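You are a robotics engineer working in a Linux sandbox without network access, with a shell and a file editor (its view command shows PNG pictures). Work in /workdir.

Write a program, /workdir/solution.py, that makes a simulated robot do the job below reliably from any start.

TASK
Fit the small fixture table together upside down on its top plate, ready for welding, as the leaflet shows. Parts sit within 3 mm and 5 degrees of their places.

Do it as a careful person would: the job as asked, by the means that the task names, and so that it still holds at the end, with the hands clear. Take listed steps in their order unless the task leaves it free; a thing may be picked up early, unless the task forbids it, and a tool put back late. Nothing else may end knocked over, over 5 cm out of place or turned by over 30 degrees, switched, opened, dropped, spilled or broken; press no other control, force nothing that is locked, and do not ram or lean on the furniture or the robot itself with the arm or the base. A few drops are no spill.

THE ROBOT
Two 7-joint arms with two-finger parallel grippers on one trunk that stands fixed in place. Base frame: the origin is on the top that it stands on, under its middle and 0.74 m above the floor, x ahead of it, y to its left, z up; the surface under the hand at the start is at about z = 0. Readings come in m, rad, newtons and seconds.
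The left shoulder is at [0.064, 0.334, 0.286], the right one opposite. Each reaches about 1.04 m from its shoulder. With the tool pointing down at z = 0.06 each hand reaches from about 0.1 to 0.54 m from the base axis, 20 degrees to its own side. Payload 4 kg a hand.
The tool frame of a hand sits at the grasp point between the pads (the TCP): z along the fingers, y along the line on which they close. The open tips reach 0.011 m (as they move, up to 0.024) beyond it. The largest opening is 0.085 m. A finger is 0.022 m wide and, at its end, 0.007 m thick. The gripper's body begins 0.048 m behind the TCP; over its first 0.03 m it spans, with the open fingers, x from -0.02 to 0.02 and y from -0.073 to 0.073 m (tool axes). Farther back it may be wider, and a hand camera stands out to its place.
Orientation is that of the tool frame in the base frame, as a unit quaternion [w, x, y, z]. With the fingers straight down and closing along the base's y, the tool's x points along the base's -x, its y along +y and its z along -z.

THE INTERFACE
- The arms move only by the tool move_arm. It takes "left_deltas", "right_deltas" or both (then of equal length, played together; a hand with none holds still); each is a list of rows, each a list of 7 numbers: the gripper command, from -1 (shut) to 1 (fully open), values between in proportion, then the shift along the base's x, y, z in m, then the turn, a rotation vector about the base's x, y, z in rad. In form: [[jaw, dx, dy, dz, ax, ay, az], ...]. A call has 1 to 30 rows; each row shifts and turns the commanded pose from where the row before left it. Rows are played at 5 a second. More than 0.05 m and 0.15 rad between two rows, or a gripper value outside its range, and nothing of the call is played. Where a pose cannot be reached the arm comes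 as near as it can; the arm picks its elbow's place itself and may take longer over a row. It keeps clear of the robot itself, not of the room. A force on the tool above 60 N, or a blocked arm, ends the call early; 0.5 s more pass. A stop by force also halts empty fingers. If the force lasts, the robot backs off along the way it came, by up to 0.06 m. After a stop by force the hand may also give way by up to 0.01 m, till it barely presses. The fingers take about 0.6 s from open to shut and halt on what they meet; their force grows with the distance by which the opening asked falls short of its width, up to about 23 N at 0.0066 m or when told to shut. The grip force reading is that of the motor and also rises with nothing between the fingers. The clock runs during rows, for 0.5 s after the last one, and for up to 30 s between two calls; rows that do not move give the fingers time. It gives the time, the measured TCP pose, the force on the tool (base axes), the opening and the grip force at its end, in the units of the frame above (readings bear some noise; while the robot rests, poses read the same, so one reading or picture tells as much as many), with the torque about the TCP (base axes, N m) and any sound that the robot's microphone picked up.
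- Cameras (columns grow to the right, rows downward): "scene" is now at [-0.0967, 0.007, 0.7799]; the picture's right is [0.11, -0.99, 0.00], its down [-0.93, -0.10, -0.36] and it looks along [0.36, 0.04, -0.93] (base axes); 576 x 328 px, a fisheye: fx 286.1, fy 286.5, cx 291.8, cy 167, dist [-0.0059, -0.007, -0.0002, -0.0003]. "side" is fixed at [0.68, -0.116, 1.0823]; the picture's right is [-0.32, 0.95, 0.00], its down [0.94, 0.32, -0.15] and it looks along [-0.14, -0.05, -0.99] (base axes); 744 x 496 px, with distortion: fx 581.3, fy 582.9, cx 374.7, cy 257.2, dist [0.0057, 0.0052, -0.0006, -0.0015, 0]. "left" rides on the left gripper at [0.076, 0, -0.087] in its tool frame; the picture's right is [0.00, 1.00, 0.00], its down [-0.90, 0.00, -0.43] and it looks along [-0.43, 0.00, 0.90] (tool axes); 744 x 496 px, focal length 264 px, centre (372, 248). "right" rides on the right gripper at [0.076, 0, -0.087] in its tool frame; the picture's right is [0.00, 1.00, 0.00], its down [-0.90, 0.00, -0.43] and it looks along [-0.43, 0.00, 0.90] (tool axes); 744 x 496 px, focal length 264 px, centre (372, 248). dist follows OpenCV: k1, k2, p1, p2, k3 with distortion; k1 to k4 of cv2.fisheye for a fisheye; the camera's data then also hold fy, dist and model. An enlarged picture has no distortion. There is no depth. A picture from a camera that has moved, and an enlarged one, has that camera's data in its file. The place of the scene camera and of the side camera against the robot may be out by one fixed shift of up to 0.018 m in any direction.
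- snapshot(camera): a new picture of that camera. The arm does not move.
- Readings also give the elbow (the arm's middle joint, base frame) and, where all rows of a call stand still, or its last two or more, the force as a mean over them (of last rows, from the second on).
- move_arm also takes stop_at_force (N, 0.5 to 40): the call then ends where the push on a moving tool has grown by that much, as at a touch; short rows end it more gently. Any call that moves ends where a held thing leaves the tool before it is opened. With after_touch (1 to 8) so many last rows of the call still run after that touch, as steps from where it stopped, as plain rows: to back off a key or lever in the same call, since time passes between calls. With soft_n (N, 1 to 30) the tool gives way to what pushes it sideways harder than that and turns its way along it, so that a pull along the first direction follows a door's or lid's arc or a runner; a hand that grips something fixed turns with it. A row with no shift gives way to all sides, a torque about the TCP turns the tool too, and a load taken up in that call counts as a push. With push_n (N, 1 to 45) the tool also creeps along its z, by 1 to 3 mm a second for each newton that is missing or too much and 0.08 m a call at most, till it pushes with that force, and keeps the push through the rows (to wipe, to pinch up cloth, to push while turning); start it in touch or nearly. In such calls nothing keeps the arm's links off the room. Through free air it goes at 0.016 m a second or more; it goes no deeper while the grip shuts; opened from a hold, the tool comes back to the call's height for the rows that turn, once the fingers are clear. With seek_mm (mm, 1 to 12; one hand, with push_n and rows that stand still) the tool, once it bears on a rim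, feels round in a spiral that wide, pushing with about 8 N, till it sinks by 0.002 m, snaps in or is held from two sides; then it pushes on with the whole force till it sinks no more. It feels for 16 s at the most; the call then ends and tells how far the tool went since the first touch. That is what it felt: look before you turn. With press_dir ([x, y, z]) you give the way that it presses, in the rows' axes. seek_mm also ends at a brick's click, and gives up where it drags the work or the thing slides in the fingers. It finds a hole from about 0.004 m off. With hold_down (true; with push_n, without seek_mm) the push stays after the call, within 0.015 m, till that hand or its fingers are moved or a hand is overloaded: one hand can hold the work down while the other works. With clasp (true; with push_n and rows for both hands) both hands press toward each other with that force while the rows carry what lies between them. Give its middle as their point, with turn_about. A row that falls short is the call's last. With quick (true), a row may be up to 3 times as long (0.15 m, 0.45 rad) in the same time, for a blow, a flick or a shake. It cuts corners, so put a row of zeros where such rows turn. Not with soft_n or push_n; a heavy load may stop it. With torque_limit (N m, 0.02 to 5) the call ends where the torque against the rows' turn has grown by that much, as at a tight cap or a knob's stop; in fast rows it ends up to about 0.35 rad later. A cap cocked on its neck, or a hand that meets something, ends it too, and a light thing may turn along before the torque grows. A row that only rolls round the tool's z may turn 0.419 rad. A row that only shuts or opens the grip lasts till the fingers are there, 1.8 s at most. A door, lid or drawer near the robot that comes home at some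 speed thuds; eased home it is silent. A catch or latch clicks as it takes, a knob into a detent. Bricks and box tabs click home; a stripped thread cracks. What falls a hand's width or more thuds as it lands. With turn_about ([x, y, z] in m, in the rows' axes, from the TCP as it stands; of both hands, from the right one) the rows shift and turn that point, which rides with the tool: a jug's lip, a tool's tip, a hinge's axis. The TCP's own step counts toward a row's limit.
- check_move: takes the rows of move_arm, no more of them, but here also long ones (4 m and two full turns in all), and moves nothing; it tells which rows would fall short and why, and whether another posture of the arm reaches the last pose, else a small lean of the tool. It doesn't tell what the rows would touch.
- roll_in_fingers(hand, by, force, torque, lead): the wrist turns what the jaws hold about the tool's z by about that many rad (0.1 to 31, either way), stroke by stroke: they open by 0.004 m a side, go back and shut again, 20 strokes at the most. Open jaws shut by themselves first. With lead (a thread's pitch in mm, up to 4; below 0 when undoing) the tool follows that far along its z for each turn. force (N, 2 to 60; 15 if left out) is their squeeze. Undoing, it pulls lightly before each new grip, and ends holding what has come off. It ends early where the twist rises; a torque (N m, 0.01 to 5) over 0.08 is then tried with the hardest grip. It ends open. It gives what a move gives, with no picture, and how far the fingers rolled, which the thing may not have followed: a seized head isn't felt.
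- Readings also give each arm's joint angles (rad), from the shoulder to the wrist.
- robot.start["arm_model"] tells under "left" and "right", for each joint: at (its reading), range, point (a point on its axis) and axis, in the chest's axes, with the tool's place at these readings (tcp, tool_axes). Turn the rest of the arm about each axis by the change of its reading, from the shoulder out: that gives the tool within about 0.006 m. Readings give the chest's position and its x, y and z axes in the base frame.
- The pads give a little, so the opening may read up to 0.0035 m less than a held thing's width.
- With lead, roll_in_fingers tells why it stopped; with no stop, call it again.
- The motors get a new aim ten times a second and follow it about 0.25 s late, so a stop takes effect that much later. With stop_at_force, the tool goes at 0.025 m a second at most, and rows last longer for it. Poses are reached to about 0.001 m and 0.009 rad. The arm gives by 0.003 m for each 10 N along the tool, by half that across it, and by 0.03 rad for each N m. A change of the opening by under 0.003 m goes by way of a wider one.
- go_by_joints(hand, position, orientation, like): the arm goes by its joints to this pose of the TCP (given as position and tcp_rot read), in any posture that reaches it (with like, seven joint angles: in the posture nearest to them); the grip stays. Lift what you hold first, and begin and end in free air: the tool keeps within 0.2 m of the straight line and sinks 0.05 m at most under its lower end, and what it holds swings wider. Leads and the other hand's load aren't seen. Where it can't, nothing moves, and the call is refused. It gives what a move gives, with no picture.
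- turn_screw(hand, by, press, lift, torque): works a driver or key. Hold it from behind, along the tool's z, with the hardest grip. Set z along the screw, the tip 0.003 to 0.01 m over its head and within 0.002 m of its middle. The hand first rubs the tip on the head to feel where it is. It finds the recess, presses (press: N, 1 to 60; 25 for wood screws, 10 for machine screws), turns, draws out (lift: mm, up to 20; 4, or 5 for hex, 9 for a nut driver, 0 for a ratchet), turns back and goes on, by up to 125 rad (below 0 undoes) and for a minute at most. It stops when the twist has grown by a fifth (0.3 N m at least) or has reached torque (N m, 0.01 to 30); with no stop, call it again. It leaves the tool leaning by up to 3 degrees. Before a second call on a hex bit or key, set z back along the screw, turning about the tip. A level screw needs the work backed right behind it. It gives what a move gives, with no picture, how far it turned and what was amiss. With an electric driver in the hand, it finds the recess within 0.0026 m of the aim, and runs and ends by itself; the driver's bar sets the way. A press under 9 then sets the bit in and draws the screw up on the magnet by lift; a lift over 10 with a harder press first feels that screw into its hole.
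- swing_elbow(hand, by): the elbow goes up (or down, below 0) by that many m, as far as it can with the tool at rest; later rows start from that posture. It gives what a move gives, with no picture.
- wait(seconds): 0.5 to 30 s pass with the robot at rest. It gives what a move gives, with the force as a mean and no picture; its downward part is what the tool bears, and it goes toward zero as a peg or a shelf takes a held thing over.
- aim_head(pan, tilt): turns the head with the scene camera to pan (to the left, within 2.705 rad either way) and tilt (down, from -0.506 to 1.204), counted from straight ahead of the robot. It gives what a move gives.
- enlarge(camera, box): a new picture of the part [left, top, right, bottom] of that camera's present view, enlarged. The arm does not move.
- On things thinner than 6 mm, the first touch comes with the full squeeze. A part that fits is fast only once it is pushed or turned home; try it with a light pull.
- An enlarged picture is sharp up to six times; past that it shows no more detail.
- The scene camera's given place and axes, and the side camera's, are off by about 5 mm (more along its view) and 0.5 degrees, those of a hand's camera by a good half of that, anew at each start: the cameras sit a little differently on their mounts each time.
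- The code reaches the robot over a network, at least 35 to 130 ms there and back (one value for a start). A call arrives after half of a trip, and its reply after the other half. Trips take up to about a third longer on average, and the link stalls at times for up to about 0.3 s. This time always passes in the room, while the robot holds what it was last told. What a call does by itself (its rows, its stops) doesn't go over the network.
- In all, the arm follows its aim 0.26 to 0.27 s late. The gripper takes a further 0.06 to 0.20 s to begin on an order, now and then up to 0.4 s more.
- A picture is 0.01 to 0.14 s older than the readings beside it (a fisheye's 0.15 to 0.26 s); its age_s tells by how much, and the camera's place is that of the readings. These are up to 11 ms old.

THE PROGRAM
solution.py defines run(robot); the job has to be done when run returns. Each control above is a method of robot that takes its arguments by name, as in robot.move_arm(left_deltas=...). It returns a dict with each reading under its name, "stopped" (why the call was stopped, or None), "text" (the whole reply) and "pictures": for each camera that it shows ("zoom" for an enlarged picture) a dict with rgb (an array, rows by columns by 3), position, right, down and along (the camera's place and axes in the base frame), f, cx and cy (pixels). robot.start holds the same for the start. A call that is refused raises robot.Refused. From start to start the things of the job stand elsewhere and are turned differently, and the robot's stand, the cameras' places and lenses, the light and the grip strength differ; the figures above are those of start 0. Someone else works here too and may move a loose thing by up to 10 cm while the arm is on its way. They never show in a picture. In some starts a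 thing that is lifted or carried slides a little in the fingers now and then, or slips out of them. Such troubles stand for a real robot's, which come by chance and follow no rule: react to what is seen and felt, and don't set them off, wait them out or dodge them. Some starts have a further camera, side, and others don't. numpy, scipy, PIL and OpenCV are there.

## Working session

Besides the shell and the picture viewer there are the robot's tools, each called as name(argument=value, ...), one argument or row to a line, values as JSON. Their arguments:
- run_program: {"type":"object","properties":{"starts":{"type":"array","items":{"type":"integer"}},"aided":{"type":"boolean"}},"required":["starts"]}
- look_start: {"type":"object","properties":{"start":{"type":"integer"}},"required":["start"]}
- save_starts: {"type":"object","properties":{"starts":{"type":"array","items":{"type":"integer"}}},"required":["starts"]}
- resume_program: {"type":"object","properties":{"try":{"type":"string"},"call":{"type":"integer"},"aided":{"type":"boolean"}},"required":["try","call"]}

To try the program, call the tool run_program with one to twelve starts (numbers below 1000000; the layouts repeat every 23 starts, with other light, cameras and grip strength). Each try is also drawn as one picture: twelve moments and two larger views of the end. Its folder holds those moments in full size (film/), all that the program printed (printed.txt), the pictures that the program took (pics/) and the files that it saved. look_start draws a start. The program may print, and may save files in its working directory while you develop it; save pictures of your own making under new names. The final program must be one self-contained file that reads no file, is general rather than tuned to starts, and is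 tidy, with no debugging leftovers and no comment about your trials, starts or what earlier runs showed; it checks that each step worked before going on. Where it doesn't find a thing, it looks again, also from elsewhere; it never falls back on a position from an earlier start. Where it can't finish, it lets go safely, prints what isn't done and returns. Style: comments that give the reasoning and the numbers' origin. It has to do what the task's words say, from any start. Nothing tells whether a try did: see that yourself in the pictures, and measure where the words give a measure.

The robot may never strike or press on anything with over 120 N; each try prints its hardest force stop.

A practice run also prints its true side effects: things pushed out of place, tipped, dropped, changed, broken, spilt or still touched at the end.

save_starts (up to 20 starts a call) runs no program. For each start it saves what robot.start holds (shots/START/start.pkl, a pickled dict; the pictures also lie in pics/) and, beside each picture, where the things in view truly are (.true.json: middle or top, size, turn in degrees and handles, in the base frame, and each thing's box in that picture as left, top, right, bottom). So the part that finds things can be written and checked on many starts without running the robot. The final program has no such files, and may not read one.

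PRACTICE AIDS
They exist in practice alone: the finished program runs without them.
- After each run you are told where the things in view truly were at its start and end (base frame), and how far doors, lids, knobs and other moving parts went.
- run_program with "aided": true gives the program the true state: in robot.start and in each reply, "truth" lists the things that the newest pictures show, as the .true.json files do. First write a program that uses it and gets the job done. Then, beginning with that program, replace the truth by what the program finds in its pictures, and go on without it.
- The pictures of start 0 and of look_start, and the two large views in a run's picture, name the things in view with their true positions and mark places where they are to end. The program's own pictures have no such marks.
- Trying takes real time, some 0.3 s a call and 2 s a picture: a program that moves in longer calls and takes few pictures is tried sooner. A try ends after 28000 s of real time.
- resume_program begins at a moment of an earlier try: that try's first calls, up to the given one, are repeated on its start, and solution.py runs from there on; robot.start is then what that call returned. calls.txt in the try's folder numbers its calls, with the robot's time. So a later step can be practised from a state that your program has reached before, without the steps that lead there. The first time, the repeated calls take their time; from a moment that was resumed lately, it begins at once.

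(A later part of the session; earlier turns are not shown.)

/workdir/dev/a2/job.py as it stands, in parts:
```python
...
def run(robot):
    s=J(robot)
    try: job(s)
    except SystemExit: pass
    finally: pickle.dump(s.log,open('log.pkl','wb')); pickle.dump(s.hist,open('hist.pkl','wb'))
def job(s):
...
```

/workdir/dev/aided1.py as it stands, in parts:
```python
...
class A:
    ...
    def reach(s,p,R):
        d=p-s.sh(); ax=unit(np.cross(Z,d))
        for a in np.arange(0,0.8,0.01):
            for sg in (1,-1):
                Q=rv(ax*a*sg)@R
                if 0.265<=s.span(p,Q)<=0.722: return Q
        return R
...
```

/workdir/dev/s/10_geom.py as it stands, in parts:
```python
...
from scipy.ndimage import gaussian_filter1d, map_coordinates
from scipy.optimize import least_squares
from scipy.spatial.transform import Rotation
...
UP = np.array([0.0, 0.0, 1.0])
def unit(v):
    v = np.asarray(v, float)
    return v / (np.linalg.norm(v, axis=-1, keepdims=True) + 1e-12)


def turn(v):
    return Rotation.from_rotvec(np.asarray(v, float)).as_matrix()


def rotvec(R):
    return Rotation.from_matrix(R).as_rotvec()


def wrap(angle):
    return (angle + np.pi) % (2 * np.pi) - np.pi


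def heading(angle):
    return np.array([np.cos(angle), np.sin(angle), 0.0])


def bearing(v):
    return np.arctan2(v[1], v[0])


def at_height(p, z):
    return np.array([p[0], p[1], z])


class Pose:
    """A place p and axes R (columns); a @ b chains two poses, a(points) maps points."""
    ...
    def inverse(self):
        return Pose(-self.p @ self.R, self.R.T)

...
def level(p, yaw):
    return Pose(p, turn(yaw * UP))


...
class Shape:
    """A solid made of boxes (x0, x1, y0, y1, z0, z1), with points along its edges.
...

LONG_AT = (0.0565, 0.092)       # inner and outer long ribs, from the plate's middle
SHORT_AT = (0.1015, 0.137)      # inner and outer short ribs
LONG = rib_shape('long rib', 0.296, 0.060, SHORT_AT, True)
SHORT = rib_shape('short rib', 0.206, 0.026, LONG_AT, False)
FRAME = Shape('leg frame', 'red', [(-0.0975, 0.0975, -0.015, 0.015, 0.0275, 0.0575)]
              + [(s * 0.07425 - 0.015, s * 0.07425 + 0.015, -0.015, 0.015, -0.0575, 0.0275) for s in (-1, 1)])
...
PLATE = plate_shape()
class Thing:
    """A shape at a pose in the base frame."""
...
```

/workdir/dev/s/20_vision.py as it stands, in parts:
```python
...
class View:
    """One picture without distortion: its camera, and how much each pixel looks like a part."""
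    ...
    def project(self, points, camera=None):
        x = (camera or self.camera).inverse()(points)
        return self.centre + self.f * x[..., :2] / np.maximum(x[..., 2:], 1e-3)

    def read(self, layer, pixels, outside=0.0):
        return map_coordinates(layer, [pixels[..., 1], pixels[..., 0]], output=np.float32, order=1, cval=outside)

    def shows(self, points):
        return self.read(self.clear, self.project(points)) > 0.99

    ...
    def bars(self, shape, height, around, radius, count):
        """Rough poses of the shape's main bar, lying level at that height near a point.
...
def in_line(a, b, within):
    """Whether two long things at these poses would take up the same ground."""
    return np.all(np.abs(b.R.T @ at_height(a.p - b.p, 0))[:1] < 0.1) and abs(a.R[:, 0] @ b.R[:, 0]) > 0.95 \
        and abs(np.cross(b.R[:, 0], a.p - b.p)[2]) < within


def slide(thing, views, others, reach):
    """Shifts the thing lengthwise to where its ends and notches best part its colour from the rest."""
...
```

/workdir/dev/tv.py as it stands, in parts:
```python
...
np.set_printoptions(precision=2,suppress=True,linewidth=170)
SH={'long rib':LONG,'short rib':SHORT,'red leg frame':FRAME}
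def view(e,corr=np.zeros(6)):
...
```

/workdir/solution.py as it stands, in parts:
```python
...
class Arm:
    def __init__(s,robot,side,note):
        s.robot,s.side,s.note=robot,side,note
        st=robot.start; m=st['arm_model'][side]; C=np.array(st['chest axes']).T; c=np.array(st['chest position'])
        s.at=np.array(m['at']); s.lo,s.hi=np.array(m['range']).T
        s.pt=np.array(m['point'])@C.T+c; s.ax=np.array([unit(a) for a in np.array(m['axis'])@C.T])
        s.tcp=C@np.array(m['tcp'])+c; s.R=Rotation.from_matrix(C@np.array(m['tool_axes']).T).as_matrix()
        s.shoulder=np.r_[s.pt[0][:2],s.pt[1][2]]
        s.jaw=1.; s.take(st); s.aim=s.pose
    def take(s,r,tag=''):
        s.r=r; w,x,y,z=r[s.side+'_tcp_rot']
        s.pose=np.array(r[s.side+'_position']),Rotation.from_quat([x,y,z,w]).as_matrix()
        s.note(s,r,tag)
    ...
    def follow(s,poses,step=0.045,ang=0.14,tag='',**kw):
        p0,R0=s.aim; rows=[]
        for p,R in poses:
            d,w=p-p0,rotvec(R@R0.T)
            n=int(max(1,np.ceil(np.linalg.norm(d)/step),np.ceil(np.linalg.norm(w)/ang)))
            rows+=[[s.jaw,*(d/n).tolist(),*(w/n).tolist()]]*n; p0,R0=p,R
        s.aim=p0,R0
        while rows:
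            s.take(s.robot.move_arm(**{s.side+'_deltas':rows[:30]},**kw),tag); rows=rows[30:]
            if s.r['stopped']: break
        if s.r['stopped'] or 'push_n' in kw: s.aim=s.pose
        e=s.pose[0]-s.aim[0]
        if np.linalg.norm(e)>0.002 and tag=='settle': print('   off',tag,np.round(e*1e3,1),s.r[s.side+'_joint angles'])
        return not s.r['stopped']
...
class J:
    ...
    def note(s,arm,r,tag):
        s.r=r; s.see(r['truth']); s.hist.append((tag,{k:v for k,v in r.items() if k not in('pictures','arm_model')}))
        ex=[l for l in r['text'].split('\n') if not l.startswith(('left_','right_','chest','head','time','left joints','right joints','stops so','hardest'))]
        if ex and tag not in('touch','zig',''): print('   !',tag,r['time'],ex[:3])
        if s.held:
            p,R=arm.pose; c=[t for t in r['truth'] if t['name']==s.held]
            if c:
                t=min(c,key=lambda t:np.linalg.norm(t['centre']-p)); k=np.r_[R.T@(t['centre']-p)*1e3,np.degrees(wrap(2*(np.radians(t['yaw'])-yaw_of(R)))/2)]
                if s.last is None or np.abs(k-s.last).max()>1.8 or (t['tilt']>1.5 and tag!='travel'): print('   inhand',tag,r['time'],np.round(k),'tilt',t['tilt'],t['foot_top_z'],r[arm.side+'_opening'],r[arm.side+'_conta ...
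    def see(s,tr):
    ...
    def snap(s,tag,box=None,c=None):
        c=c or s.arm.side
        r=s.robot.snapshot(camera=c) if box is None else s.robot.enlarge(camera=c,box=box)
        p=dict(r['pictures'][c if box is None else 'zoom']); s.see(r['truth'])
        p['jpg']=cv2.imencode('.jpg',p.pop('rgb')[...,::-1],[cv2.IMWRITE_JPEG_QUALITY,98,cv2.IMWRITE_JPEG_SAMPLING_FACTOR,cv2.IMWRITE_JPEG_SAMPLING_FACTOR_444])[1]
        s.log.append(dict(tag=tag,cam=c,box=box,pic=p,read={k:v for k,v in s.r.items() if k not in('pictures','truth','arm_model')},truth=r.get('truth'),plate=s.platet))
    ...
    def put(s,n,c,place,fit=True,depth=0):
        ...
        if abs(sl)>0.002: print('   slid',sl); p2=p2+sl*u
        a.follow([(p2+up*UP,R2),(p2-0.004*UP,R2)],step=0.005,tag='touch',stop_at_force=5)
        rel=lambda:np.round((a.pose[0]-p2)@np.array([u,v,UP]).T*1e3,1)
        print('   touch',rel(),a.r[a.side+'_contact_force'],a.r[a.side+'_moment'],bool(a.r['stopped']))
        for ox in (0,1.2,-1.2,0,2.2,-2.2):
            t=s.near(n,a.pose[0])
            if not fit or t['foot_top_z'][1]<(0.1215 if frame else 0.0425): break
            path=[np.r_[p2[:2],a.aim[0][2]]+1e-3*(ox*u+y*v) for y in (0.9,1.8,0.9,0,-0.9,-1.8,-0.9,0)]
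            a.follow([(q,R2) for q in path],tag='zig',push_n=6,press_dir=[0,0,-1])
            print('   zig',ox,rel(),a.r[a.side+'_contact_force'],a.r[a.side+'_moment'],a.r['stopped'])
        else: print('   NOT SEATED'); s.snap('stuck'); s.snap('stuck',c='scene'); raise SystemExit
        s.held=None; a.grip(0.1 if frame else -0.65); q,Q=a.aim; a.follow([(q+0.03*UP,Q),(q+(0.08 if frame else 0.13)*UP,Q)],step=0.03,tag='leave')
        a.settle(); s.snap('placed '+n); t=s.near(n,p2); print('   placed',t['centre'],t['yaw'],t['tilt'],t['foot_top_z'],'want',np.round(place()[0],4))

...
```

```bash
cd /workdir/dev/s; sed -i 's/(-0.0975, 0.0975, -0.015/(-0.0971, 0.0971, -0.015/' 10_geom.py
cat > 30_arm.py <<'E'
# ---------------------------------------------------------------- the arm

# The hand camera's mount, from the robot's description: place, then right, down and along.
CAMERA = Pose((0.076, 0, -0.087), np.array([(0, 1, 0), (-0.9028, 0, -0.4301), (-0.4301, 0, 0.9028)]).T)
WRIST = 0.3095              # from the wrist's centre to the TCP
SPAN = (0.267, 0.721)       # shoulder to wrist with the elbow a little inside its limits
TWIST = 2.0                 # hand's turn from the arm's plane that leaves the last joint room to spare
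SHUT, OPEN = -1.0, 1.0


def jaw_for(width):
    return width / 0.0425 - 1


def down(yaw, lean=0.0):
    """Fingers down with the camera's side toward yaw; lean swings the tips toward that side."""
    c, s = np.cos(yaw), np.sin(yaw)
    return np.array([[c, s, 0], [s, -c, 0], [0, 0, -1.0]]) @ turn((0, lean, 0))


def yaw_of(R):
    """The yaw from which the least tilt leads to this hand orientation."""
    return np.arctan2(R[0, 1] + R[1, 0], R[0, 0] - R[1, 1])


def gripper_skin(width):
    """Points on the hand in tool axes: fingers, links, body, camera and wrist, as (x range, y, z)."""
    half, body = width / 2, 0.066 + 0.007 * width / 0.085
    tip = 0.024 - 0.013 * (width / 0.085) ** 2
    rows = [(-0.011, 0.011, y, z) for y in (half + 0.001, half + 0.007) for z in (tip, tip - 0.012, tip - 0.024)]
    rows += [(-0.014, 0.014, half + 0.016, -0.018), (-0.018, 0.018, min(body, half + 0.04), -0.034)]
    rows += [(-0.02, 0.02, y, z) for y in np.linspace(0.01, body, 5) for z in (-0.048, -0.063, -0.078)]
    rows += [(0.04, 0.11, y, z) for y in (0.01, 0.03) for z in (-0.07, -0.095, -0.12)]
    points = [(x, side * y, z) for a, b, y, z in rows for side in (-1, 1) for x in np.linspace(a, b, 3 + 3 * (a > 0))]
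    points += [0.05 * heading(a) + z * UP for a in np.arange(10) * np.pi / 5 for z in np.arange(-0.1, -0.36, -0.025)]
    return np.array(points)


class Arm:
    """Moves one hand by absolute poses, and keeps track of the pose last commanded (aim)."""

    def __init__(self, robot, side):
        self.robot, self.side = robot, side
        model = robot.start['arm_model'][side]
        chest = Pose(robot.start['chest position'], np.transpose(robot.start['chest axes']))
        self.zero, self.limits = np.array(model['at']), np.transpose(model['range'])
        self.points, self.axes = chest(model['point']), unit(np.array(model['axis']) @ chest.R.T)
        self.tool = chest @ Pose(model['tcp'], Rotation.from_matrix(np.transpose(model['tool_axes'])).as_matrix())
        self.shoulder = at_height(self.points[0], self.points[1, 2])
        self.jaw, self.correction = OPEN, np.zeros(6)
        self.take(robot.start)
        self.aim = self.pose

    def take(self, reply):
        w, x, y, z = reply[self.side + '_tcp_rot']
        self.pose = Pose(reply[self.side + '_position'], Rotation.from_quat([x, y, z, w]).as_matrix())
        self.opening, self.stopped = reply[self.side + '_opening'], reply.get('stopped')

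    def view(self):
        picture = self.robot.snapshot(camera=self.side)['pictures'][self.side]
        return View(picture, self.correction, self.opening)

    # -- postures

    def forward(self, angles):
        """The tool's pose at these joint angles, and each joint's point and axis."""
        chain, points, axes = Pose(), [], []
        for point, axis, angle in zip(self.points, self.axes, angles - self.zero):
            points.append(chain(point))
            axes.append(chain.R @ axis)
            chain = chain @ Pose(point, turn(angle * axis)) @ Pose(-point)
        return chain @ self.tool, np.array(points), np.array(axes)

    def elbow_up(self, goal):
        """Joint angles for the pose with the upper arm untwisted (damped least squares)."""
        free, solutions = [0, 1, 3, 4, 5, 6], []
        for roll in (-2, 0, 2):
            angles = np.array([self.azimuth(goal.p) * np.sign(self.axes[0, 2]), 0.5, 0, 1.4, 0, 1.2, roll])
            for _ in range(50):
                pose, points, axes = self.forward(angles)
                miss = np.r_[goal.p - pose.p, 0.3 * rotvec(goal.R @ pose.R.T)]
                slopes = np.hstack([np.cross(axes, pose.p - points), 0.3 * axes])[free].T
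                step = slopes.T @ np.linalg.solve(slopes @ slopes.T + 2e-4 * np.eye(6), miss)
                angles[free] += step / max(1, np.abs(step).max() / 0.4)
                angles = np.clip(angles, self.limits[0] + 0.02, self.limits[1] - 0.02)
            solutions.append((np.linalg.norm(miss), list(angles)))
        return min(solutions)[1]

    def by_joints(self, angles):
        pose = self.forward(np.array(angles))[0]
        x, y, z, w = Rotation.from_matrix(pose.R).as_quat().tolist()
        self.take(self.robot.go_by_joints(hand=self.side, position=pose.p.tolist(), orientation=[w, x, y, z],
                                          like=[float(a) for a in angles]))
        self.aim = self.pose

    def park(self):
        """Upper arm upright and turned a little outward: out of the head's view and of the other's way."""
        self.by_joints([-0.15 * np.sign(self.shoulder[1] * self.axes[0, 2]), 0.02, 0, 1.0, 0, 0.7, 0])

    # -- reach

    def azimuth(self, p):
        return bearing(p - self.shoulder)

    def reaches(self, pose):
        return SPAN[0] <= np.linalg.norm(pose((0, 0, -WRIST)) - self.shoulder) <= SPAN[1]

    def twist(self, pose):
        return wrap(yaw_of(pose.R) - self.azimuth(pose((0, 0, -WRIST))))

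    def within_reach(self, pose, about=None):
        """The pose, tilted about its TCP (or another point) as little as brings it within reach."""
        about = pose.p if about is None else about
        axis = unit(np.cross(UP, about - self.shoulder))
        for angle, sign in itertools.product(np.arange(0, 0.8, 0.01), (1, -1)):
            tilted = Pose(about, turn(sign * angle * axis)) @ (pose + -about)
            if self.reaches(tilted):
                return tilted
        return pose

    def facing(self, target, yaw, lean, distance):
        """The hand's pose that has its camera look at the target from that distance."""
        pose = Pose(target, down(yaw, lean)) @ Pose(-CAMERA((0, 0, distance)))
        return self.within_reach(pose, target)

    # -- moves

    def move(self, poses, step=0.049, **options):
        """Straight from pose to pose in rows of at most step; tells whether it ran to the end."""
        rows = []
        for pose in poses:
            change = np.r_[pose.p - self.aim.p, rotvec(pose.R @ self.aim.R.T)]
            count = int(np.ceil(max(1, np.linalg.norm(change[:3]) / step, np.linalg.norm(change[3:]) / 0.149)))
            rows += [[float(self.jaw), *(change / count).tolist()]] * count
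            self.aim = pose
        for first in range(0, len(rows), 30):
            self.take(self.robot.move_arm(**{self.side + '_deltas': rows[first:first + 30]}, **options))
            if self.stopped:
                self.aim = self.pose
                return False
        if 'push_n' in options:         # the push moves the commanded height by itself
            self.aim = Pose(at_height(self.aim.p, self.pose.p[2]), self.aim.R)
        return True

    def grip(self, jaw):
        self.jaw = jaw
        self.move([self.aim])

    def feel(self, pose, force=5):
        """Goes slowly toward the pose; tells whether it touched something on the way."""
        return not self.move([pose], step=0.005, stop_at_force=force)

    def own_up(self):
        """Takes the measured pose as the commanded one, so that the next move makes up for the
        difference. Only after a slow move: a fast one leaves a lag that goes by itself."""
        self.aim = self.pose

    def path(self, goal, height, via=None):
        """Poses up to the height, across (turning over the point via, if given) and down to the goal.

        The yaw is counted from the arm's plane, so the hand never turns through its last joint's stop.
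        """
        def state(pose):
            yaw, azimuth = yaw_of(pose.R), self.azimuth(pose((0, 0, -WRIST)))
            return np.r_[pose.p, azimuth + wrap(yaw - azimuth), rotvec(down(yaw).T @ pose.R)]

        first, last = state(self.aim), state(goal)
        way = [first, first.copy(), last.copy(), last]
        for middle in way[1:3]:
            middle[2] = max(middle[2], height)
        if via is not None:
            way[2:2] = [np.r_[via[:2], height, yaw, last[4:]] for yaw in (first[3], last[3])]
        poses = []
        for a, b in zip(way, way[1:]):
            size = max(np.linalg.norm(b[:3] - a[:3]) / 0.044, np.linalg.norm(b[3:] - a[3:]) / 0.13)
            if size > 0.001:
                for x in np.linspace(a, b, int(np.ceil(size)) + 1)[1:]:
                    poses.append(self.within_reach(Pose(x[:3], down(x[3]) @ turn(x[4:]))))
        return poses

    def travel(self, goal, height, via=None):
        return self.move(self.path(goal, height, via))
E
cat > 40_job.py <<'E'
# ---------------------------------------------------------------- the job

# The leaflet's steps 2 to 6: each part's place in the plate's axes. Seated ribs have their tabs
# 4 mm deep in the 5 mm plate; the frames stand on it, between the inner and the outer short rib.
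PLACES = ([(LONG, level((0, s * y, 0.0185), 0)) for y in LONG_AT for s in (-1, 1)]
          + [(SHORT, level((s * x, 0, 0.0185), np.pi / 2)) for x in SHORT_AT for s in (-1, 1)]
          + [(FRAME, level((s * np.mean(SHORT_AT), 0, 0.06), np.pi / 2)) for s in (-1, 1)])
STANDS = {LONG: 0.024, SHORT: 0.024, FRAME: 0.0575}     # height of the middle, in a rack or on the bench
ENTRY = {LONG: 0.004, SHORT: 0.036, FRAME: 0.036}       # how far above its seat a part first meets others
# The TCP in the part's axes: deep enough that a slide leaves a grip. On ribs it is 8 mm toward the
# camera, whose weight then rests on the part's middle.
GRIP = {LONG: (0.008, 0, 0.013), SHORT: (0.008, 0, 0.013), FRAME: (0, 0, 0.0455)}
WIDE = {LONG: 0.021, SHORT: 0.021, FRAME: 0.051}        # opening to come down over a part
LOOSE = {LONG: 0.008, SHORT: 0.008, FRAME: 0.035}       # opening that only keeps it from toppling
CARRY = {LONG: 0.18, SHORT: 0.18, FRAME: 0.255}         # TCP height that clears a frame (0.12) after a slide
TRAVEL = 0.17                                           # the same for the empty hand
SLACK = 0.035                                           # how much lower a part may hang after a slide

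# How far a pose may be off in a fit (shifts, then turns, in the thing's own axes).
ON_BENCH = (0.02, 0.02, 1e-4, 1e-4, 1e-4, 0.1)
STANDING = {LONG: (0.01, 0.01, 3e-4, 0.05, 0.002, 0.05), SHORT: (0.01, 0.01, 3e-4, 0.05, 0.002, 0.05),
            FRAME: (0.01, 0.01, 3e-4, 0.003, 0.002, 0.05)}
ANYHOW = (0.01, 0.01, 0.01, 0.3, 0.1, 0.1)
GOOD = 0.6                                              # share of edges that must match


class GiveUp(Exception):
    """The job cannot go on."""


class Dropped(Exception):
    """The part has left the fingers."""


def leaflet_in(view, known):
    """The leaflet, a tent of 0.42 x 0.193 x 0.265 m, laid over the largest pale patch of the picture."""
    pale = np.uint8((view.mask['steel'] > 0.5) & (view.rgb.min(2) > 0.9 * 133))
    for thing in known:
        cv2.fillConvexPoly(pale, cv2.convexHull(np.int32(view.project(thing.pose(thing.shape.skin)))), 0)
    pale = cv2.morphologyEx(cv2.morphologyEx(pale, cv2.MORPH_OPEN, np.ones((3, 3))), cv2.MORPH_CLOSE, np.ones((9, 9)))
    patch = max(cv2.findContours(pale, cv2.RETR_EXTERNAL, cv2.CHAIN_APPROX_NONE)[0], key=cv2.contourArea)
    patch = np.float32(cv2.convexHull(patch))
    corners = [(x, y, z) for x in (-0.21, 0.21) for y, z in ((-0.0965, 0), (0, 0.265), (0.0965, 0))]

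    def mismatch(x):
        hull = cv2.convexHull(np.float32(view.project(level((x[0], x[1], 0), x[2])(corners))))
        hull = np.clip(hull, 0, np.float32(pale.shape[::-1]))
        common = cv2.intersectConvexConvex(cv2.convexHull(hull), patch)[0]
        return -common / (cv2.contourArea(hull) + cv2.contourArea(patch) - common)

    ray = view.camera.R @ np.r_[(patch.mean((0, 1)) - view.centre) / view.f, 1]
    middle = view.camera.p + ray * (0.1 - view.camera.p[2]) / ray[2]
    seeds = [np.r_[middle[:2], yaw] for yaw in np.arange(6) * np.pi / 6]
    best = min((minimize(mismatch, x, method='Nelder-Mead', options={
        'initial_simplex': np.vstack([x, x + np.diag([0.03, 0.03, 0.2])])}) for x in seeds), key=lambda r: r.fun)
    return Thing(LEAFLET, level((*best.x[:2], 0), best.x[2])), -best.fun


class Job:
    def __init__(self, robot):
        self.robot, self.arm, self.plate = robot, None, None
        self.loose, self.fitted, self.fixed = [], [], []    # parts to fit, parts fitted, racks and leaflet
        self.slots, self.ground = [], []                    # where ribs stood; views that show the free bench
        self.held = self.in_hand = None                     # the part in the fingers; its pose in tool axes

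    def things(self, but=None):
        return [thing for thing in [self.plate, *self.loose, *self.fitted, *self.fixed] if thing is not but]

    # -- finding things

    def head_view(self, pan=0.0, tilt=1.1):
        """The middle of the fisheye's picture, enlarged to be rid of its distortion."""
        self.robot.aim_head(pan=pan, tilt=tilt)
        return View(self.robot.enlarge(camera='scene', box=[132, 7, 452, 327])['pictures']['zoom'])

    def find_plate(self, view, around, radius, give=ON_BENCH):
        best, found = GOOD - 0.15, None
        for pose in view.bars(PLATE, 0.005, around, radius, 4):
            plate = Thing(PLATE, pose + -0.0025 * UP)
            match = np.mean(fit(plate, [view], self.fitted, give, 0.01))
            if match > best:
                best, found = match, plate
        return found

    def survey(self):
        """Finds the plate with the head, then measures it, and the hand's camera on it, from close by."""
        arms = [Arm(self.robot, side) for side in ('left', 'right')]
        for arm in arms:
            arm.move([arm.within_reach(arm.pose + 0.08 * UP)])      # a move by joints may sink 0.05 m
            arm.park()
        for pan, tilt in ((0, 1.1), (0.5, 1.0), (-0.5, 1.0), (0, 0.8)):
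            head = self.head_view(pan, tilt)
            self.plate = self.find_plate(head, 0.45 * heading(pan), 0.45, (0.02, 0.02, 0.02, 0.02, 0.02, 0.1))
            if self.plate:
                break
        else:
            raise GiveUp('the plate was not found')
        rough = self.plate.pose
        arm = self.arm = min(arms, key=lambda arm: np.linalg.norm(arm.shoulder - rough.p))
        arm.by_joints(arm.elbow_up(Pose(at_height(rough.p, 0.33), down(arm.azimuth(rough.p), 0.3))))
        for _ in range(3):
            views = self.calibrate()
            if views:
                break
        else:
            raise GiveUp('the plate could not be measured')
        # The head's own error is taken out by making it agree about the plate.
        if rough.R[:, 0] @ self.plate.pose.R[:, 0] < 0:
            rough = rough @ level((0, 0, 0), np.pi)
        head.camera = self.plate.pose @ rough.inverse() @ head.camera
        self.ground = views + [head]
        for shape in (FRAME, LONG, SHORT):
            self.add_standing(shape, views[:2], self.plate.pose.p, 0.48)
        leaflet, match = leaflet_in(head, self.things())
        if match > 0.6:
            self.fixed.append(leaflet)

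    def calibrate(self):
        """Views of the plate from several sides and heights tell its pose and the camera's mount apart."""
        arm, views = self.arm, []
        yaw = self.across()
        way = np.sign(wrap(arm.azimuth(self.plate.pose.p) - yaw))
        for quarters, lean, distance in ((0, 0.3, 0.42), (1, 0.3, 0.42), (1.6, 0.2, 0.24), (0.8, 0.1, 0.2), (0, 0.2, 0.24)):
            arm.travel(arm.facing(self.plate.pose.p, yaw + way * quarters * np.pi / 2, lean, distance), 0)
            views.append(arm.view())
            if len(views) == 1:
                self.plate = self.find_plate(views[0], self.plate.pose.p, 0.15) or self.plate
                self.plate.pose = level(at_height(self.plate.pose.p, 0.0025), bearing(self.plate.pose.R[:, 0]))
        fit(self.plate, views, [], ON_BENCH, 0.01, calibrate=True)
        if min(fit(self.plate, views, [], ON_BENCH, 0.003, calibrate=True)) < 0.75:
            return None
        error = views[0].given.inverse() @ views[0].camera
        arm.correction = np.r_[error.p, rotvec(error.R)]
        return views

    def across(self):
        """The hand's yaw that lays the plate's length across the picture with the least twist."""
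        azimuth = self.arm.azimuth(self.plate.pose.p)
        return azimuth + wrap(2 * (bearing(self.plate.pose.R[:, 1]) - azimuth)) / 2

    def measure(self, part, views, give, reach=0.006):
        """Fits a part that is roughly known; gives the worse of the two shares of matching edges."""
        others = self.things(but=part)
        fit(part, views, others, give, reach)
        slide(part, views, others, 0.025)
        return min(fit(part, views, others, give, 0.003))

    def missing(self, shape):
        return sum(s is shape for s, _ in PLACES) - sum(part.shape is shape for part in self.loose + self.fitted)

    def add_standing(self, shape, views, around, radius):
        """Adds parts of that shape that stand upright in the views and are not known yet."""
        for view in views:
            for pose in view.bars(shape, 0.1 if shape is FRAME else 0.026, around, radius, 12) if self.missing(shape) else ():
                part = Thing(shape, Pose(at_height(pose.p, STANDS[shape]), pose.R))
                if not self.missing(shape) or any(in_line(part.pose, other.pose, 0.02) for other in self.loose + self.fitted):
                    continue
                if self.measure(part, views, STANDING[shape]) > GOOD:
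                    self.loose.append(part)
                    if shape is not FRAME and not any(in_line(part.pose, slot.pose, 0.02) for slot in self.slots):
                        slot = level(part.pose.p, bearing(part.pose.R[:, 0]))
                        self.slots.append(Thing(shape, slot))
                        self.fixed.append(Thing(COMBS[shape], slot))

    def search(self, shape):
        """Looks for a part of that shape from all round the plate, higher than the leaflet."""
        arm = self.arm
        for radius, angle in [(0, 0)] + [(0.25, k * np.pi / 3) for k in range(6)]:
            target = self.plate.pose(radius * heading(angle))
            pose = arm.facing(target, arm.azimuth(target), 0.3, 0.45)
            if arm.reaches(pose) and pose.p[2] > 0.3:
                arm.travel(pose, 0.32)
                self.add_standing(shape, [arm.view()], target, 0.3)
                if not self.missing(shape):
                    return

    def track_plate(self, view, hand=()):
        """Measures the plate anew; it is loose, and what is fitted moves with it."""
        before = self.plate.pose
        for attempt in range(2):
            match = np.mean(fit(self.plate, [view], [*self.loose, *self.fitted, *hand], ON_BENCH))
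            if match > GOOD or attempt:
                break
            found = self.find_plate(view, before.p, 0.15)
            if found:
                flip = found.pose.R[:, 0] @ before.R[:, 0] < 0
                self.plate.pose = found.pose @ level((0, 0, 0), flip * np.pi)
        if match <= GOOD:
            self.plate.pose = before
        for part in self.fitted:
            part.pose = self.plate.pose @ before.inverse() @ part.pose
        return match > GOOD

    def overview(self):
        """From over the plate's middle all its parts are seen aslant, and all above the fingers."""
        arm = self.arm
        R = down(self.across(), 0.15)
        arm.travel(arm.within_reach(Pose(at_height(self.plate.pose.p, 0.3) - R @ CAMERA.p, R)), TRAVEL)
        return arm.view()

    # -- planning

    def room(self, tool, width, but=None, things=None):
        """The least gap between the hand at that pose and the things around."""
        points = tool(gripper_skin(width))
        return min(thing.distance(points).min() for thing in things or self.things(but) if thing is not but)

    def plan_grip(self, part, goal):
        """The grip (tool in the part's axes) for taking the part to the goal, the part's pose
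        while so gripped, and the goal turned end for end where that suits the arm.

        A lean in the part's plane keeps the pads flat on it and brings near and far places within
        reach; a far rib may also be tipped within its rack's play of 9 degrees.
        """
        arm, shape, options = self.arm, part.shape, []
        tips = [0] if shape is FRAME or not self.in_rack(part) else np.arange(-0.15, 0.151, 0.01)
        for flip, lean, tip in itertools.product((0, np.pi), np.arange(-0.4, 0.41, 0.05), tips):
            grip = Pose(GRIP[shape], down(0, lean))
            pose = part.pose @ level((0, 0, 0), flip)
            if len(tips) > 1:       # it tips about the comb's top edge, 9 mm below its middle
                pose = level(pose((0, 0, -0.009)), bearing(pose.R[:, 0])) @ Pose(R=turn((tip, 0, 0))) @ Pose(0.009 * UP)
            take = pose @ grip
            if not (arm.reaches(take) and arm.reaches(take + 0.02 * pose.R[:, 2])):
                continue
            for end in (goal, goal @ level((0, 0, 0), np.pi)):
                put = end @ grip
                twists = np.abs([arm.twist(take), arm.twist(put), arm.twist(Pose(put.p, take.R))])
                if arm.reaches(put) and arm.reaches(put + 0.04 * UP):
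                    cost = (2 * abs(lean) + 10 * abs(tip) + 20 * max(0, abs(tip) - 0.12)
                            + 0.1 * twists.sum() + 5 * max(0, twists.max() - TWIST))
                    options.append((cost, grip, pose, end))
        options.sort(key=lambda option: option[0])
        ranked = []
        for cost, grip, pose, end in options[:40]:
            gap = min(self.room(at @ grip, WIDE[shape], part, self.loose + self.fitted + self.fixed) for at in (pose, end))
            ranked.append((cost + 300 * max(0, 0.004 - gap), grip, pose, end))
            if gap > 0.004:
                break
        return min(ranked, key=lambda option: option[0])[1:] if ranked else None

    def in_rack(self, part):
        return part.pose.R[2, 2] > 0.98 and abs(part.pose.R[2, 0]) < 0.02 and any(
            in_line(part.pose, slot.pose, 0.006) for slot in self.slots)

    def working_room(self):
        """Points that the hand will fill when it takes or fits the ribs that are left."""
        tools = [self.plate.pose @ place @ Pose(GRIP[shape], down(0)) for shape, place in PLACES[len(self.fitted):] if shape is not FRAME]
        tools += [part.pose @ Pose(GRIP[part.shape], down(0)) for part in self.loose if part.shape is not FRAME]
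        skin = gripper_skin(WIDE[LONG])
        skin = skin[skin[:, 0] < 0.03]      # the camera can be turned to either side
        return np.vstack([tool(np.vstack([skin, skin - (0.016, 0, 0)])) for tool in tools]) if tools else np.zeros((1, 3))

    def on_free_bench(self, points):
        """Which of the points lie over bare wood in some view of the bench."""
        points = points * (1, 1, 0)
        return np.any([view.shows(points) & (view.read(view.wood.view(np.uint8), view.project(points)) > 0.5)
                       for view in self.ground], axis=0)

    def free_spot(self, frame, keep_out):
        """The nearest pose on the bench where the frame is in nobody's way."""
        spots = []
        for x, y, yaw in itertools.product(np.arange(-0.3, 0.31, 0.01), np.arange(-0.3, 0.31, 0.01), np.arange(-3, 3) * np.pi / 6):
            spots.append((np.hypot(x, y) + 0.03 * abs(yaw), x, y, yaw))
        feet = np.array([(s * 0.074 + a, b, 0) for s in (-1, 1) for a in (-0.025, 0, 0.025) for b in (-0.03, 0, 0.03)])
        base = bearing(self.plate.pose.R[:, 0])
        base += wrap(2 * (bearing(frame.pose.R[:, 0]) - base)) // (np.pi / 3) * np.pi / 6 + np.pi / 12 * 0
        for _, x, y, yaw in sorted(spots):
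            spot = Thing(FRAME, level(at_height(frame.pose.p + (x, y, 0), STANDS[FRAME]), base + yaw))
            under = spot.pose(feet) * (1, 1, 0)
            if (spot.distance(keep_out).min() > 0.014 and (self.on_free_bench(under) | (frame.distance(under + 0.1 * UP) < 0.01)).all()
                    and all(thing.distance(spot.pose(FRAME.skin)).min() > 0.02 for thing in self.things(frame))
                    and self.plan_grip(frame, spot.pose)):
                return spot.pose
        raise GiveUp('there is no room to set a leg frame aside')

    def clear_the_way(self):
        """Sets aside a standing frame that the hand would hit while it handles the ribs."""
        for _ in range(6):
            keep_out = self.working_room()
            frame = next((part for part in self.loose if part.shape is FRAME and part.distance(keep_out).min() < 0.006), None)
            if frame is None:
                return
            try:
                spot = self.pick(frame, self.free_spot(frame, keep_out))
                if spot:
                    self.set_down(spot)
            except Dropped:
                self.find_again()

    # -- handling

    def check_hold(self):
        if self.arm.opening < self.held.shape.half[1]:      # half the part's thickness
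            raise Dropped

    def pick(self, part, goal):
        """Measures an upright part from above and lifts it; gives the goal as it is to be reached."""
        arm, shape = self.arm, part.shape
        for _ in range(3):
            plan = self.plan_grip(part, goal)
            if plan is None:
                raise GiveUp(f'a {shape.name} is out of reach')
            arm.jaw = OPEN
            before = part.pose
            arm.travel(arm.facing(part.pose((0, 0, shape.half[2])), bearing(plan[1].R[:, 0]), 0.2, 0.27), TRAVEL)
            view = arm.view()
            give = STANDING[shape] if abs(part.pose.p[2] - STANDS[shape]) < 0.002 else ANYHOW
            if self.measure(part, [view], give) < GOOD:
                self.loose.remove(part)
                self.add_standing(shape, [view], before.p, 0.15)
                return None
            if np.linalg.norm(part.pose.p - before.p) < 0.01:
                break
        grip, pose, goal = self.plan_grip(part, goal)
        take, out = pose @ grip, pose.R[:, 2]
        arm.jaw = jaw_for(WIDE[shape])
        arm.travel(arm.within_reach(take + 0.045 * out), take.p[2] + 0.06)
        if arm.feel(take, 8):
            arm.travel(take + 0.1 * UP, 0)
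            return None
        arm.grip(SHUT)
        # The pads centre and square the part; only the errors in its plane stay in the grip.
        slip = take.inverse() @ arm.pose
        self.in_hand = (grip @ Pose(slip.p * (1, 0, 1), turn(rotvec(slip.R) * (0, 1, 0)))).inverse()
        self.loose.remove(part)
        self.held = part
        self.check_hold()
        arm.move([arm.within_reach(take + 0.022 * out)], step=0.008)     # gently out of the comb
        self.check_hold()
        return goal

    def carry(self, goal, height, via=None):
        self.arm.travel(Pose(at_height(goal.p, height), goal.R), height, via)
        self.check_hold()

    def let_go(self):
        """Opens, and rises in the part's plane till the fingers are above it."""
        arm, part = self.arm, self.held
        part.pose, self.held = arm.pose @ self.in_hand, None
        arm.grip(jaw_for(WIDE[part.shape] - 0.005))
        arm.move([arm.within_reach(arm.aim + 0.05 * UP)], step=0.02)
        return part

    def set_down(self, spot):
        """Stands the held part on the bench or in a rack."""
        arm, part = self.arm, self.held
        tool = spot @ self.in_hand.inverse()
        path = np.vstack([Pose(p, R)(part.shape.skin) for p in np.linspace(part.pose.p, spot.p, 8) for R in (part.pose.R, spot.R)])
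        tops = [thing.pose(thing.shape.skin)[:, 2].max() for thing in self.things() if thing.distance(path).min() < 0.015]
        self.carry(tool, tool.p[2] + max([0, *tops]) + SLACK)
        arm.move([tool + SLACK * UP])
        arm.feel(tool + -0.004 * UP)
        self.check_hold()
        self.loose.append(self.let_go())
        part.pose = spot

    def seat(self, place):
        """Lowers the held part into its place on the plate; tells whether it went home."""
        arm, shape = self.arm, self.held.shape
        for attempt in range(4):
            for height in (CARRY[shape], CARRY[shape] + 0.06):
                tool = self.plate.pose @ place @ self.in_hand.inverse()
                middle = tool.p + 0.04 * unit(place.p @ self.plate.pose.R.T) if shape is FRAME else self.plate.pose.p
                turning = abs(wrap(yaw_of(tool.R) - yaw_of(arm.aim.R))) > 0.3
                self.carry(tool, height, middle if turning else None)
                if self.track_plate(arm.view(), [Thing(shape, arm.pose @ self.in_hand)]):
                    break
            tool = self.plate.pose @ place @ self.in_hand.inverse()
            gate = tool + (ENTRY[shape] + 0.003) * UP
            arm.move([gate + SLACK * UP])
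            self.check_hold()
            if not arm.feel(gate):
                arm.own_up()
                if self.work_home(tool, SEARCH if attempt else SEARCH[:4]):
                    return True
            self.check_hold()
            self.grip_anew(place)
        return False

    def work_home(self, tool, search):
        """Down to the first touch, then sliding about with a light push till the part sinks."""
        arm = self.arm

        def beside(offset, z):
            return Pose(at_height(tool.p + turn(yaw_of(tool.R) * UP) @ np.r_[offset, 0] / 1000, z), tool.R)

        def home(offset):
            arm.move([beside(offset, arm.aim.p[2] - 0.001), beside(offset, tool.p[2] - 0.003)], step=0.005, stop_at_force=5)
            self.check_hold()
            return arm.pose.p[2] < tool.p[2] + 0.0012       # a tab on the plate is 4 mm higher

        if home((0, 0)):
            return True
        for offset in search:
            before = arm.pose.p[2]
            arm.move([beside(offset, arm.aim.p[2])], step=0.0007, push_n=4, press_dir=[0, 0, -1])
            self.check_hold()
            if arm.pose.p[2] < tool.p[2] + 0.0012 or (arm.pose.p[2] < before - 0.001 and home(offset)):
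                return True
        return False

    def grip_anew(self, place):
        """After a slide in the fingers the hand's height says nothing about the part's. So the part is
        stood beside its place, where it rests level at a known height, and gripped afresh there."""
        arm, shape = self.arm, self.held.shape
        inward = -np.sign((place.R.T @ place.p)[1])
        rest = self.plate.pose @ place @ Pose((0 if shape is LONG else 0.01, 0.01 * inward, ENTRY[shape]))
        grip = Pose(GRIP[shape], self.in_hand.R.T)
        tool = rest @ self.in_hand.inverse()
        clear = arm.pose.p[2] + ENTRY[shape] + 0.012
        arm.move([Pose(at_height(arm.aim.p, clear), tool.R), Pose(at_height(tool.p, clear), tool.R)], step=0.012)
        self.check_hold()
        arm.feel(tool + -0.004 * UP)
        self.check_hold()
        arm.grip(jaw_for(LOOSE[shape]))
        arm.move([tool], step=0.005)
        arm.grip(SHUT)
        self.check_hold()
        self.in_hand = self.in_hand + self.in_hand.R[2] * 0 + arm.pose.R.T @ ((tool.p[2] - arm.pose.p[2]) * UP)

    def sits(self, part, place, view):
        """Whether the part is seen at its place: the job allows 3 mm and 5 degrees; less is asked here."""
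        want = self.plate.pose @ place
        part.pose = want
        match = fit(part, [view], self.things(part), (0.002, 0.002, 0.004, 0.03, 0.03, 0.01), 0.003)
        off = want.inverse() @ part.pose
        return match[0] > 0.5 and np.linalg.norm(off.p) < 0.0025 and np.linalg.norm(rotvec(off.R)) < np.radians(4)

    def find_again(self):
        shape, around = self.held.shape, self.arm.pose.p
        self.held = None
        self.arm.travel(self.arm.aim + 0.05 * UP, 0)
        self.arm.jaw = OPEN
        self.arm.travel(self.arm.facing(at_height(around, 0.03), yaw_of(self.arm.aim.R), 0.2, 0.3), TRAVEL)
        self.add_standing(shape, [self.arm.view()], around, 0.15)
        if self.missing(shape):
            raise GiveUp('fallen')

    def fit_part(self, shape, place):
        for _ in range(8):
            self.clear_the_way()
            if not any(part.shape is shape for part in self.loose):
                self.search(shape)
            parts = [part for part in self.loose if part.shape is shape]
            if not parts:
                raise GiveUp(f'a {shape.name} was not found')
            part = min(parts, key=lambda part: np.linalg.norm(part.pose.p - self.plate.pose.p))
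            try:
                goal = self.pick(part, self.plate.pose @ place)
                if goal is None:
                    continue
                turned = self.plate.pose.inverse() @ goal
                if not self.seat(turned):
                    raise GiveUp('not seated')
                self.let_go()
            except Dropped:
                self.find_again()
                continue
            self.arm.jaw = OPEN
            view = self.overview()
            self.fitted.append(part)
            self.track_plate(view)
            self.sits(part, place, view)
            part.pose = self.plate.pose @ place
            return
        raise GiveUp(f'a {shape.name} could not be fitted')


SEARCH = [(x, y) for k, x in enumerate((0, 1.3, -1.3, 2.6, -2.6)) for y in (1.5, 0, -1.5, 0)] 
LEAFLET = Shape('leaflet', 'steel', [(-0.21, 0.21, -0.0965 * (1 - k / 8), 0.0965 * (1 - k / 8), 0.033 * k, 0.033 * (k + 1))
                                     for k in range(8)])
COMBS = {shape: Shape('rack', 'steel', [(s * x - 0.007, s * x + 0.007, *sorted((t * 0.003, t * 0.0225)), -0.024, -0.006)
                                        for s in (-1, 1) for t in (-1, 1)]) for shape, x in ((LONG, 0.0885), (SHORT, 0.074))}


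def run(robot):
    job = Job(robot)
    try:
        job.survey()
        for shape, place in PLACES:
            job.fit_part(shape, place)
    except GiveUp as reason:
        print(f'Not done: {reason}; {len(job.fitted)} of {len(PLACES)} parts are fitted.')
E
sed -i 's/from scipy.optimize import least_squares/from scipy.optimize import minimize/' 10_geom.py
cat > 90_dev.py <<'E'


# ================= development recorder (never part of the final file) =================
import pickle, sys, traceback, functools, time as _time
np.set_printoptions(precision=1, suppress=True, linewidth=200)
_out = open('trace.txt', 'w')
_S = dict(t=0, depth=0, truth=[], n=0, pics=[], hist=[], stack=[], job=None, r=None)
_SH = {'long rib': LONG, 'short rib': SHORT, 'red leg frame': FRAME}
def _log(*a): print('%6.1f #%d' % (_S['t'], _S['n']), ' ' * _S['depth'], *a, file=_out, flush=True)
def _vs(th):
    c = [t for t in _S['truth'] if _SH.get(t['name'], PLATE if 'plate' in t['name'] else LEAFLET if 'leaf' in t['name'] else None) is th.shape]
    if not c: return 'no truth'
    t = min(c, key=lambda t: np.linalg.norm(t['centre'] - th.pose.p)); y = np.radians(t['yaw'])
    d = turn(-y * UP) @ (th.pose.p - t['centre']) * 1e3
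    return 'vs truth %s yaw %.1f tilt %.1f/%s' % (d, np.degrees(wrap(2 * (bearing(th.pose.R[:, 0]) - y)) / 2), np.degrees(np.arccos(min(1, th.pose.R[2, 2]))), t['tilt'])
def _f(v):
    if isinstance(v, Thing): return '%s@%s' % (v.shape.name, _f(v.pose))
    if isinstance(v, Shape): return v.name
    if isinstance(v, Pose): return '(%.4f %.4f %.4f y%.1f t%.0f)' % (*v.p, np.degrees(bearing(v.R[:, 0])), np.degrees(np.arccos(np.clip(v.R[2, 2], -1, 1))))
    if isinstance(v, (float, np.floating)): return '%.2f' % v
    if isinstance(v, tuple) and len(v) < 5: return ' '.join(map(_f, v))
    if isinstance(v, (bool, np.bool_, int)) or v is None: return str(v)
    return '.'
class _Robot:
    def __init__(s, robot): s._r = robot; s.start = robot.start; s.Refused = robot.Refused; _S['truth'] = robot.start.get('truth') or []
    def __getattr__(s, name):
        def call(**kw):
            r = getattr(s._r, name)(**kw); _S['n'] += 1; _S['t'] = r.get('time', _S['t']); _S['truth'] = r.get('truth') or _S['truth']
            job = _S['job']; read = {k: v for k, v in r.items() if k not in ('pictures', 'arm_model')}
            if 'left_position' in r: _S['r'] = read
            _S['hist'].append((name, list(_S['stack']), read))
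            if name in ('snapshot', 'enlarge'):
                p = dict(r['pictures'][kw['camera'] if name == 'snapshot' else 'zoom'])
                p['jpg'] = cv2.imencode('.jpg', p.pop('rgb')[..., ::-1], [cv2.IMWRITE_JPEG_QUALITY, 96, cv2.IMWRITE_JPEG_SAMPLING_FACTOR, cv2.IMWRITE_JPEG_SAMPLING_FACTOR_444])[1]
                st = dict(corr=job.arm.correction, things=[(t.shape.name, t.pose.p, t.pose.R) for t in job.things()]) if job and job.arm else {}
                _S['pics'].append(dict(tag='/'.join(_S['stack'][-2:]), n=_S['n'], cam=kw['camera'], pic=p, read=_S['r'], truth=r.get('truth'), **st))
                _log('picture', len(_S['pics']) - 1)
            elif name == 'move_arm' and job and job.arm:
                a = job.arm; h = a.side; p = np.array(r[h + '_position']); opts = {k: v for k, v in kw.items() if 'deltas' not in k and k != 'press_dir'}
                ex = [l for l in r['text'].split('\n') if 'short' in l or 'sound' in l or 'heard' in l or 'left the' in l]
                if opts or r['stopped'] or ex or np.linalg.norm(p - a.aim.p) > 0.006 and len(kw[h + '_deltas']) < 30:
                    _log('  move', list(opts), 'pos-aim', turn(-yaw_of(a.aim.R) * UP) @ (p - a.aim.p) * 1e3, 'z %.1f' % (p[2] * 1e3), 'F', turn(-yaw_of(a.aim.R) * UP) @ r[h + '_contact_force'], 'o %.1f' % (r[h + '_opening'] * 1e3), (r['stopped'] or '')[:30], [l[:90] for l in ex] or '')
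            return r
        return call
def _trace(cls, name):
    fn = getattr(cls, name)
    @functools.wraps(fn)
    def w(self, *a, **k):
        _S['job'] = self; quiet = name in ('measure', 'sits', 'track_plate', 'plan_grip', 'free_spot', 'find_plate')
        if not quiet: _log('>', name, *map(_f, a))
        _S['depth'] += 1; _S['stack'].append(name)
        try: r = fn(self, *a, **k)
        except Exception as e: _log('!', name, repr(e), [(t['centre'], t['yaw'], t['tilt']) for t in _S['truth'] if self.held and _SH.get(t['name']) is self.held.shape] if name in ('pick', 'seat', 'set_down') else ''); raise
        finally: _S['depth'] -= 1; _S['stack'].pop()
        if name in ('measure', 'sits'):
            if name == 'sits' or r > 0.4 or 'pick' in _S['stack'][-1:]: _log('<', name, _f(r), _f(a[0]), _vs(a[0]), _f(_S.get('match')))
        elif name == 'track_plate': _log('<', name, _f(r), _f(_S.get('match')), _f(self.plate), _vs(self.plate), self.plate.error[[0, 1, 5]] * 1e4)
        elif name == 'plan_grip':
            if 'free_spot' not in _S['stack']: _log('<', name, r and 'lean %.2f tip %.2f' % (np.arcsin(r[0].R[0, 2]), np.arcsin(r[1].R[2, 1])))
        elif name == 'survey': _log('<', name, [t.shape.name[:2] for t in self.loose], [_vs(t) for t in self.fixed if t.shape is LEAFLET], self.arm.correction * 1e3)
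        elif name in ('work_home', 'grip_anew', 'pick'): _log('<', name, _f(r), self.held and _vs(Thing(self.held.shape, self.arm.pose @ self.in_hand)))
        elif r is not None and name not in ('overview', 'let_go'): _log('<', name, _f(r))
        return r
    setattr(cls, name, w)
for _n in [n for n, f in vars(Job).items() if callable(f) and n[0] != '_' and n not in ('things', 'room', 'missing', 'check_hold', 'across', 'in_rack', 'on_free_bench', 'working_room', 'carry', 'clear_the_way')]: _trace(Job, _n)
_fit = fit
def fit(*a, **k):
    r = _fit(*a, **k); _S['match'] = tuple(map(float, r)); return r
_run = run
def run(robot):
    try: _run(_Robot(robot))
    except Exception: _log(traceback.format_exc()); print('CRASH', traceback.format_exc()[-300:])
    finally:
        _log('END'); pickle.dump(_S['pics'], open('log.pkl', 'wb')); pickle.dump(_S['hist'], open('hist.pkl', 'wb'))
E
cat > /workdir/dev/build.sh <<'E'
#!/bin/bash
# build.sh [dev [extra file]]
cd /workdir/dev/s
python - "$@" <<'P'
import sys,glob
parts=[open(f).read().strip('\n') for f in sorted(glob.glob('[0-8]*.py'))]
s='\n\n\n'.join(parts)+'\n'
if len(sys.argv)>2: s+='\n\n'+open(sys.argv[2]).read()
if len(sys.argv)>1: s+=open('90_dev.py').read()
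compile(s,'solution.py','exec'); open('/workdir/solution.py','w').write(s)
P
E
chmod +x /workdir/dev/build.sh; /workdir/dev/build.sh dev; cd /tmp && python -c "
exec(open('/workdir/solution.py').read())
print(yaw_of(down(0.7,0.3)), yaw_of(down(-2.7,0.3)@turn((0.1,0,0))))"
```

```text
0.7 -2.6848741593799903
```

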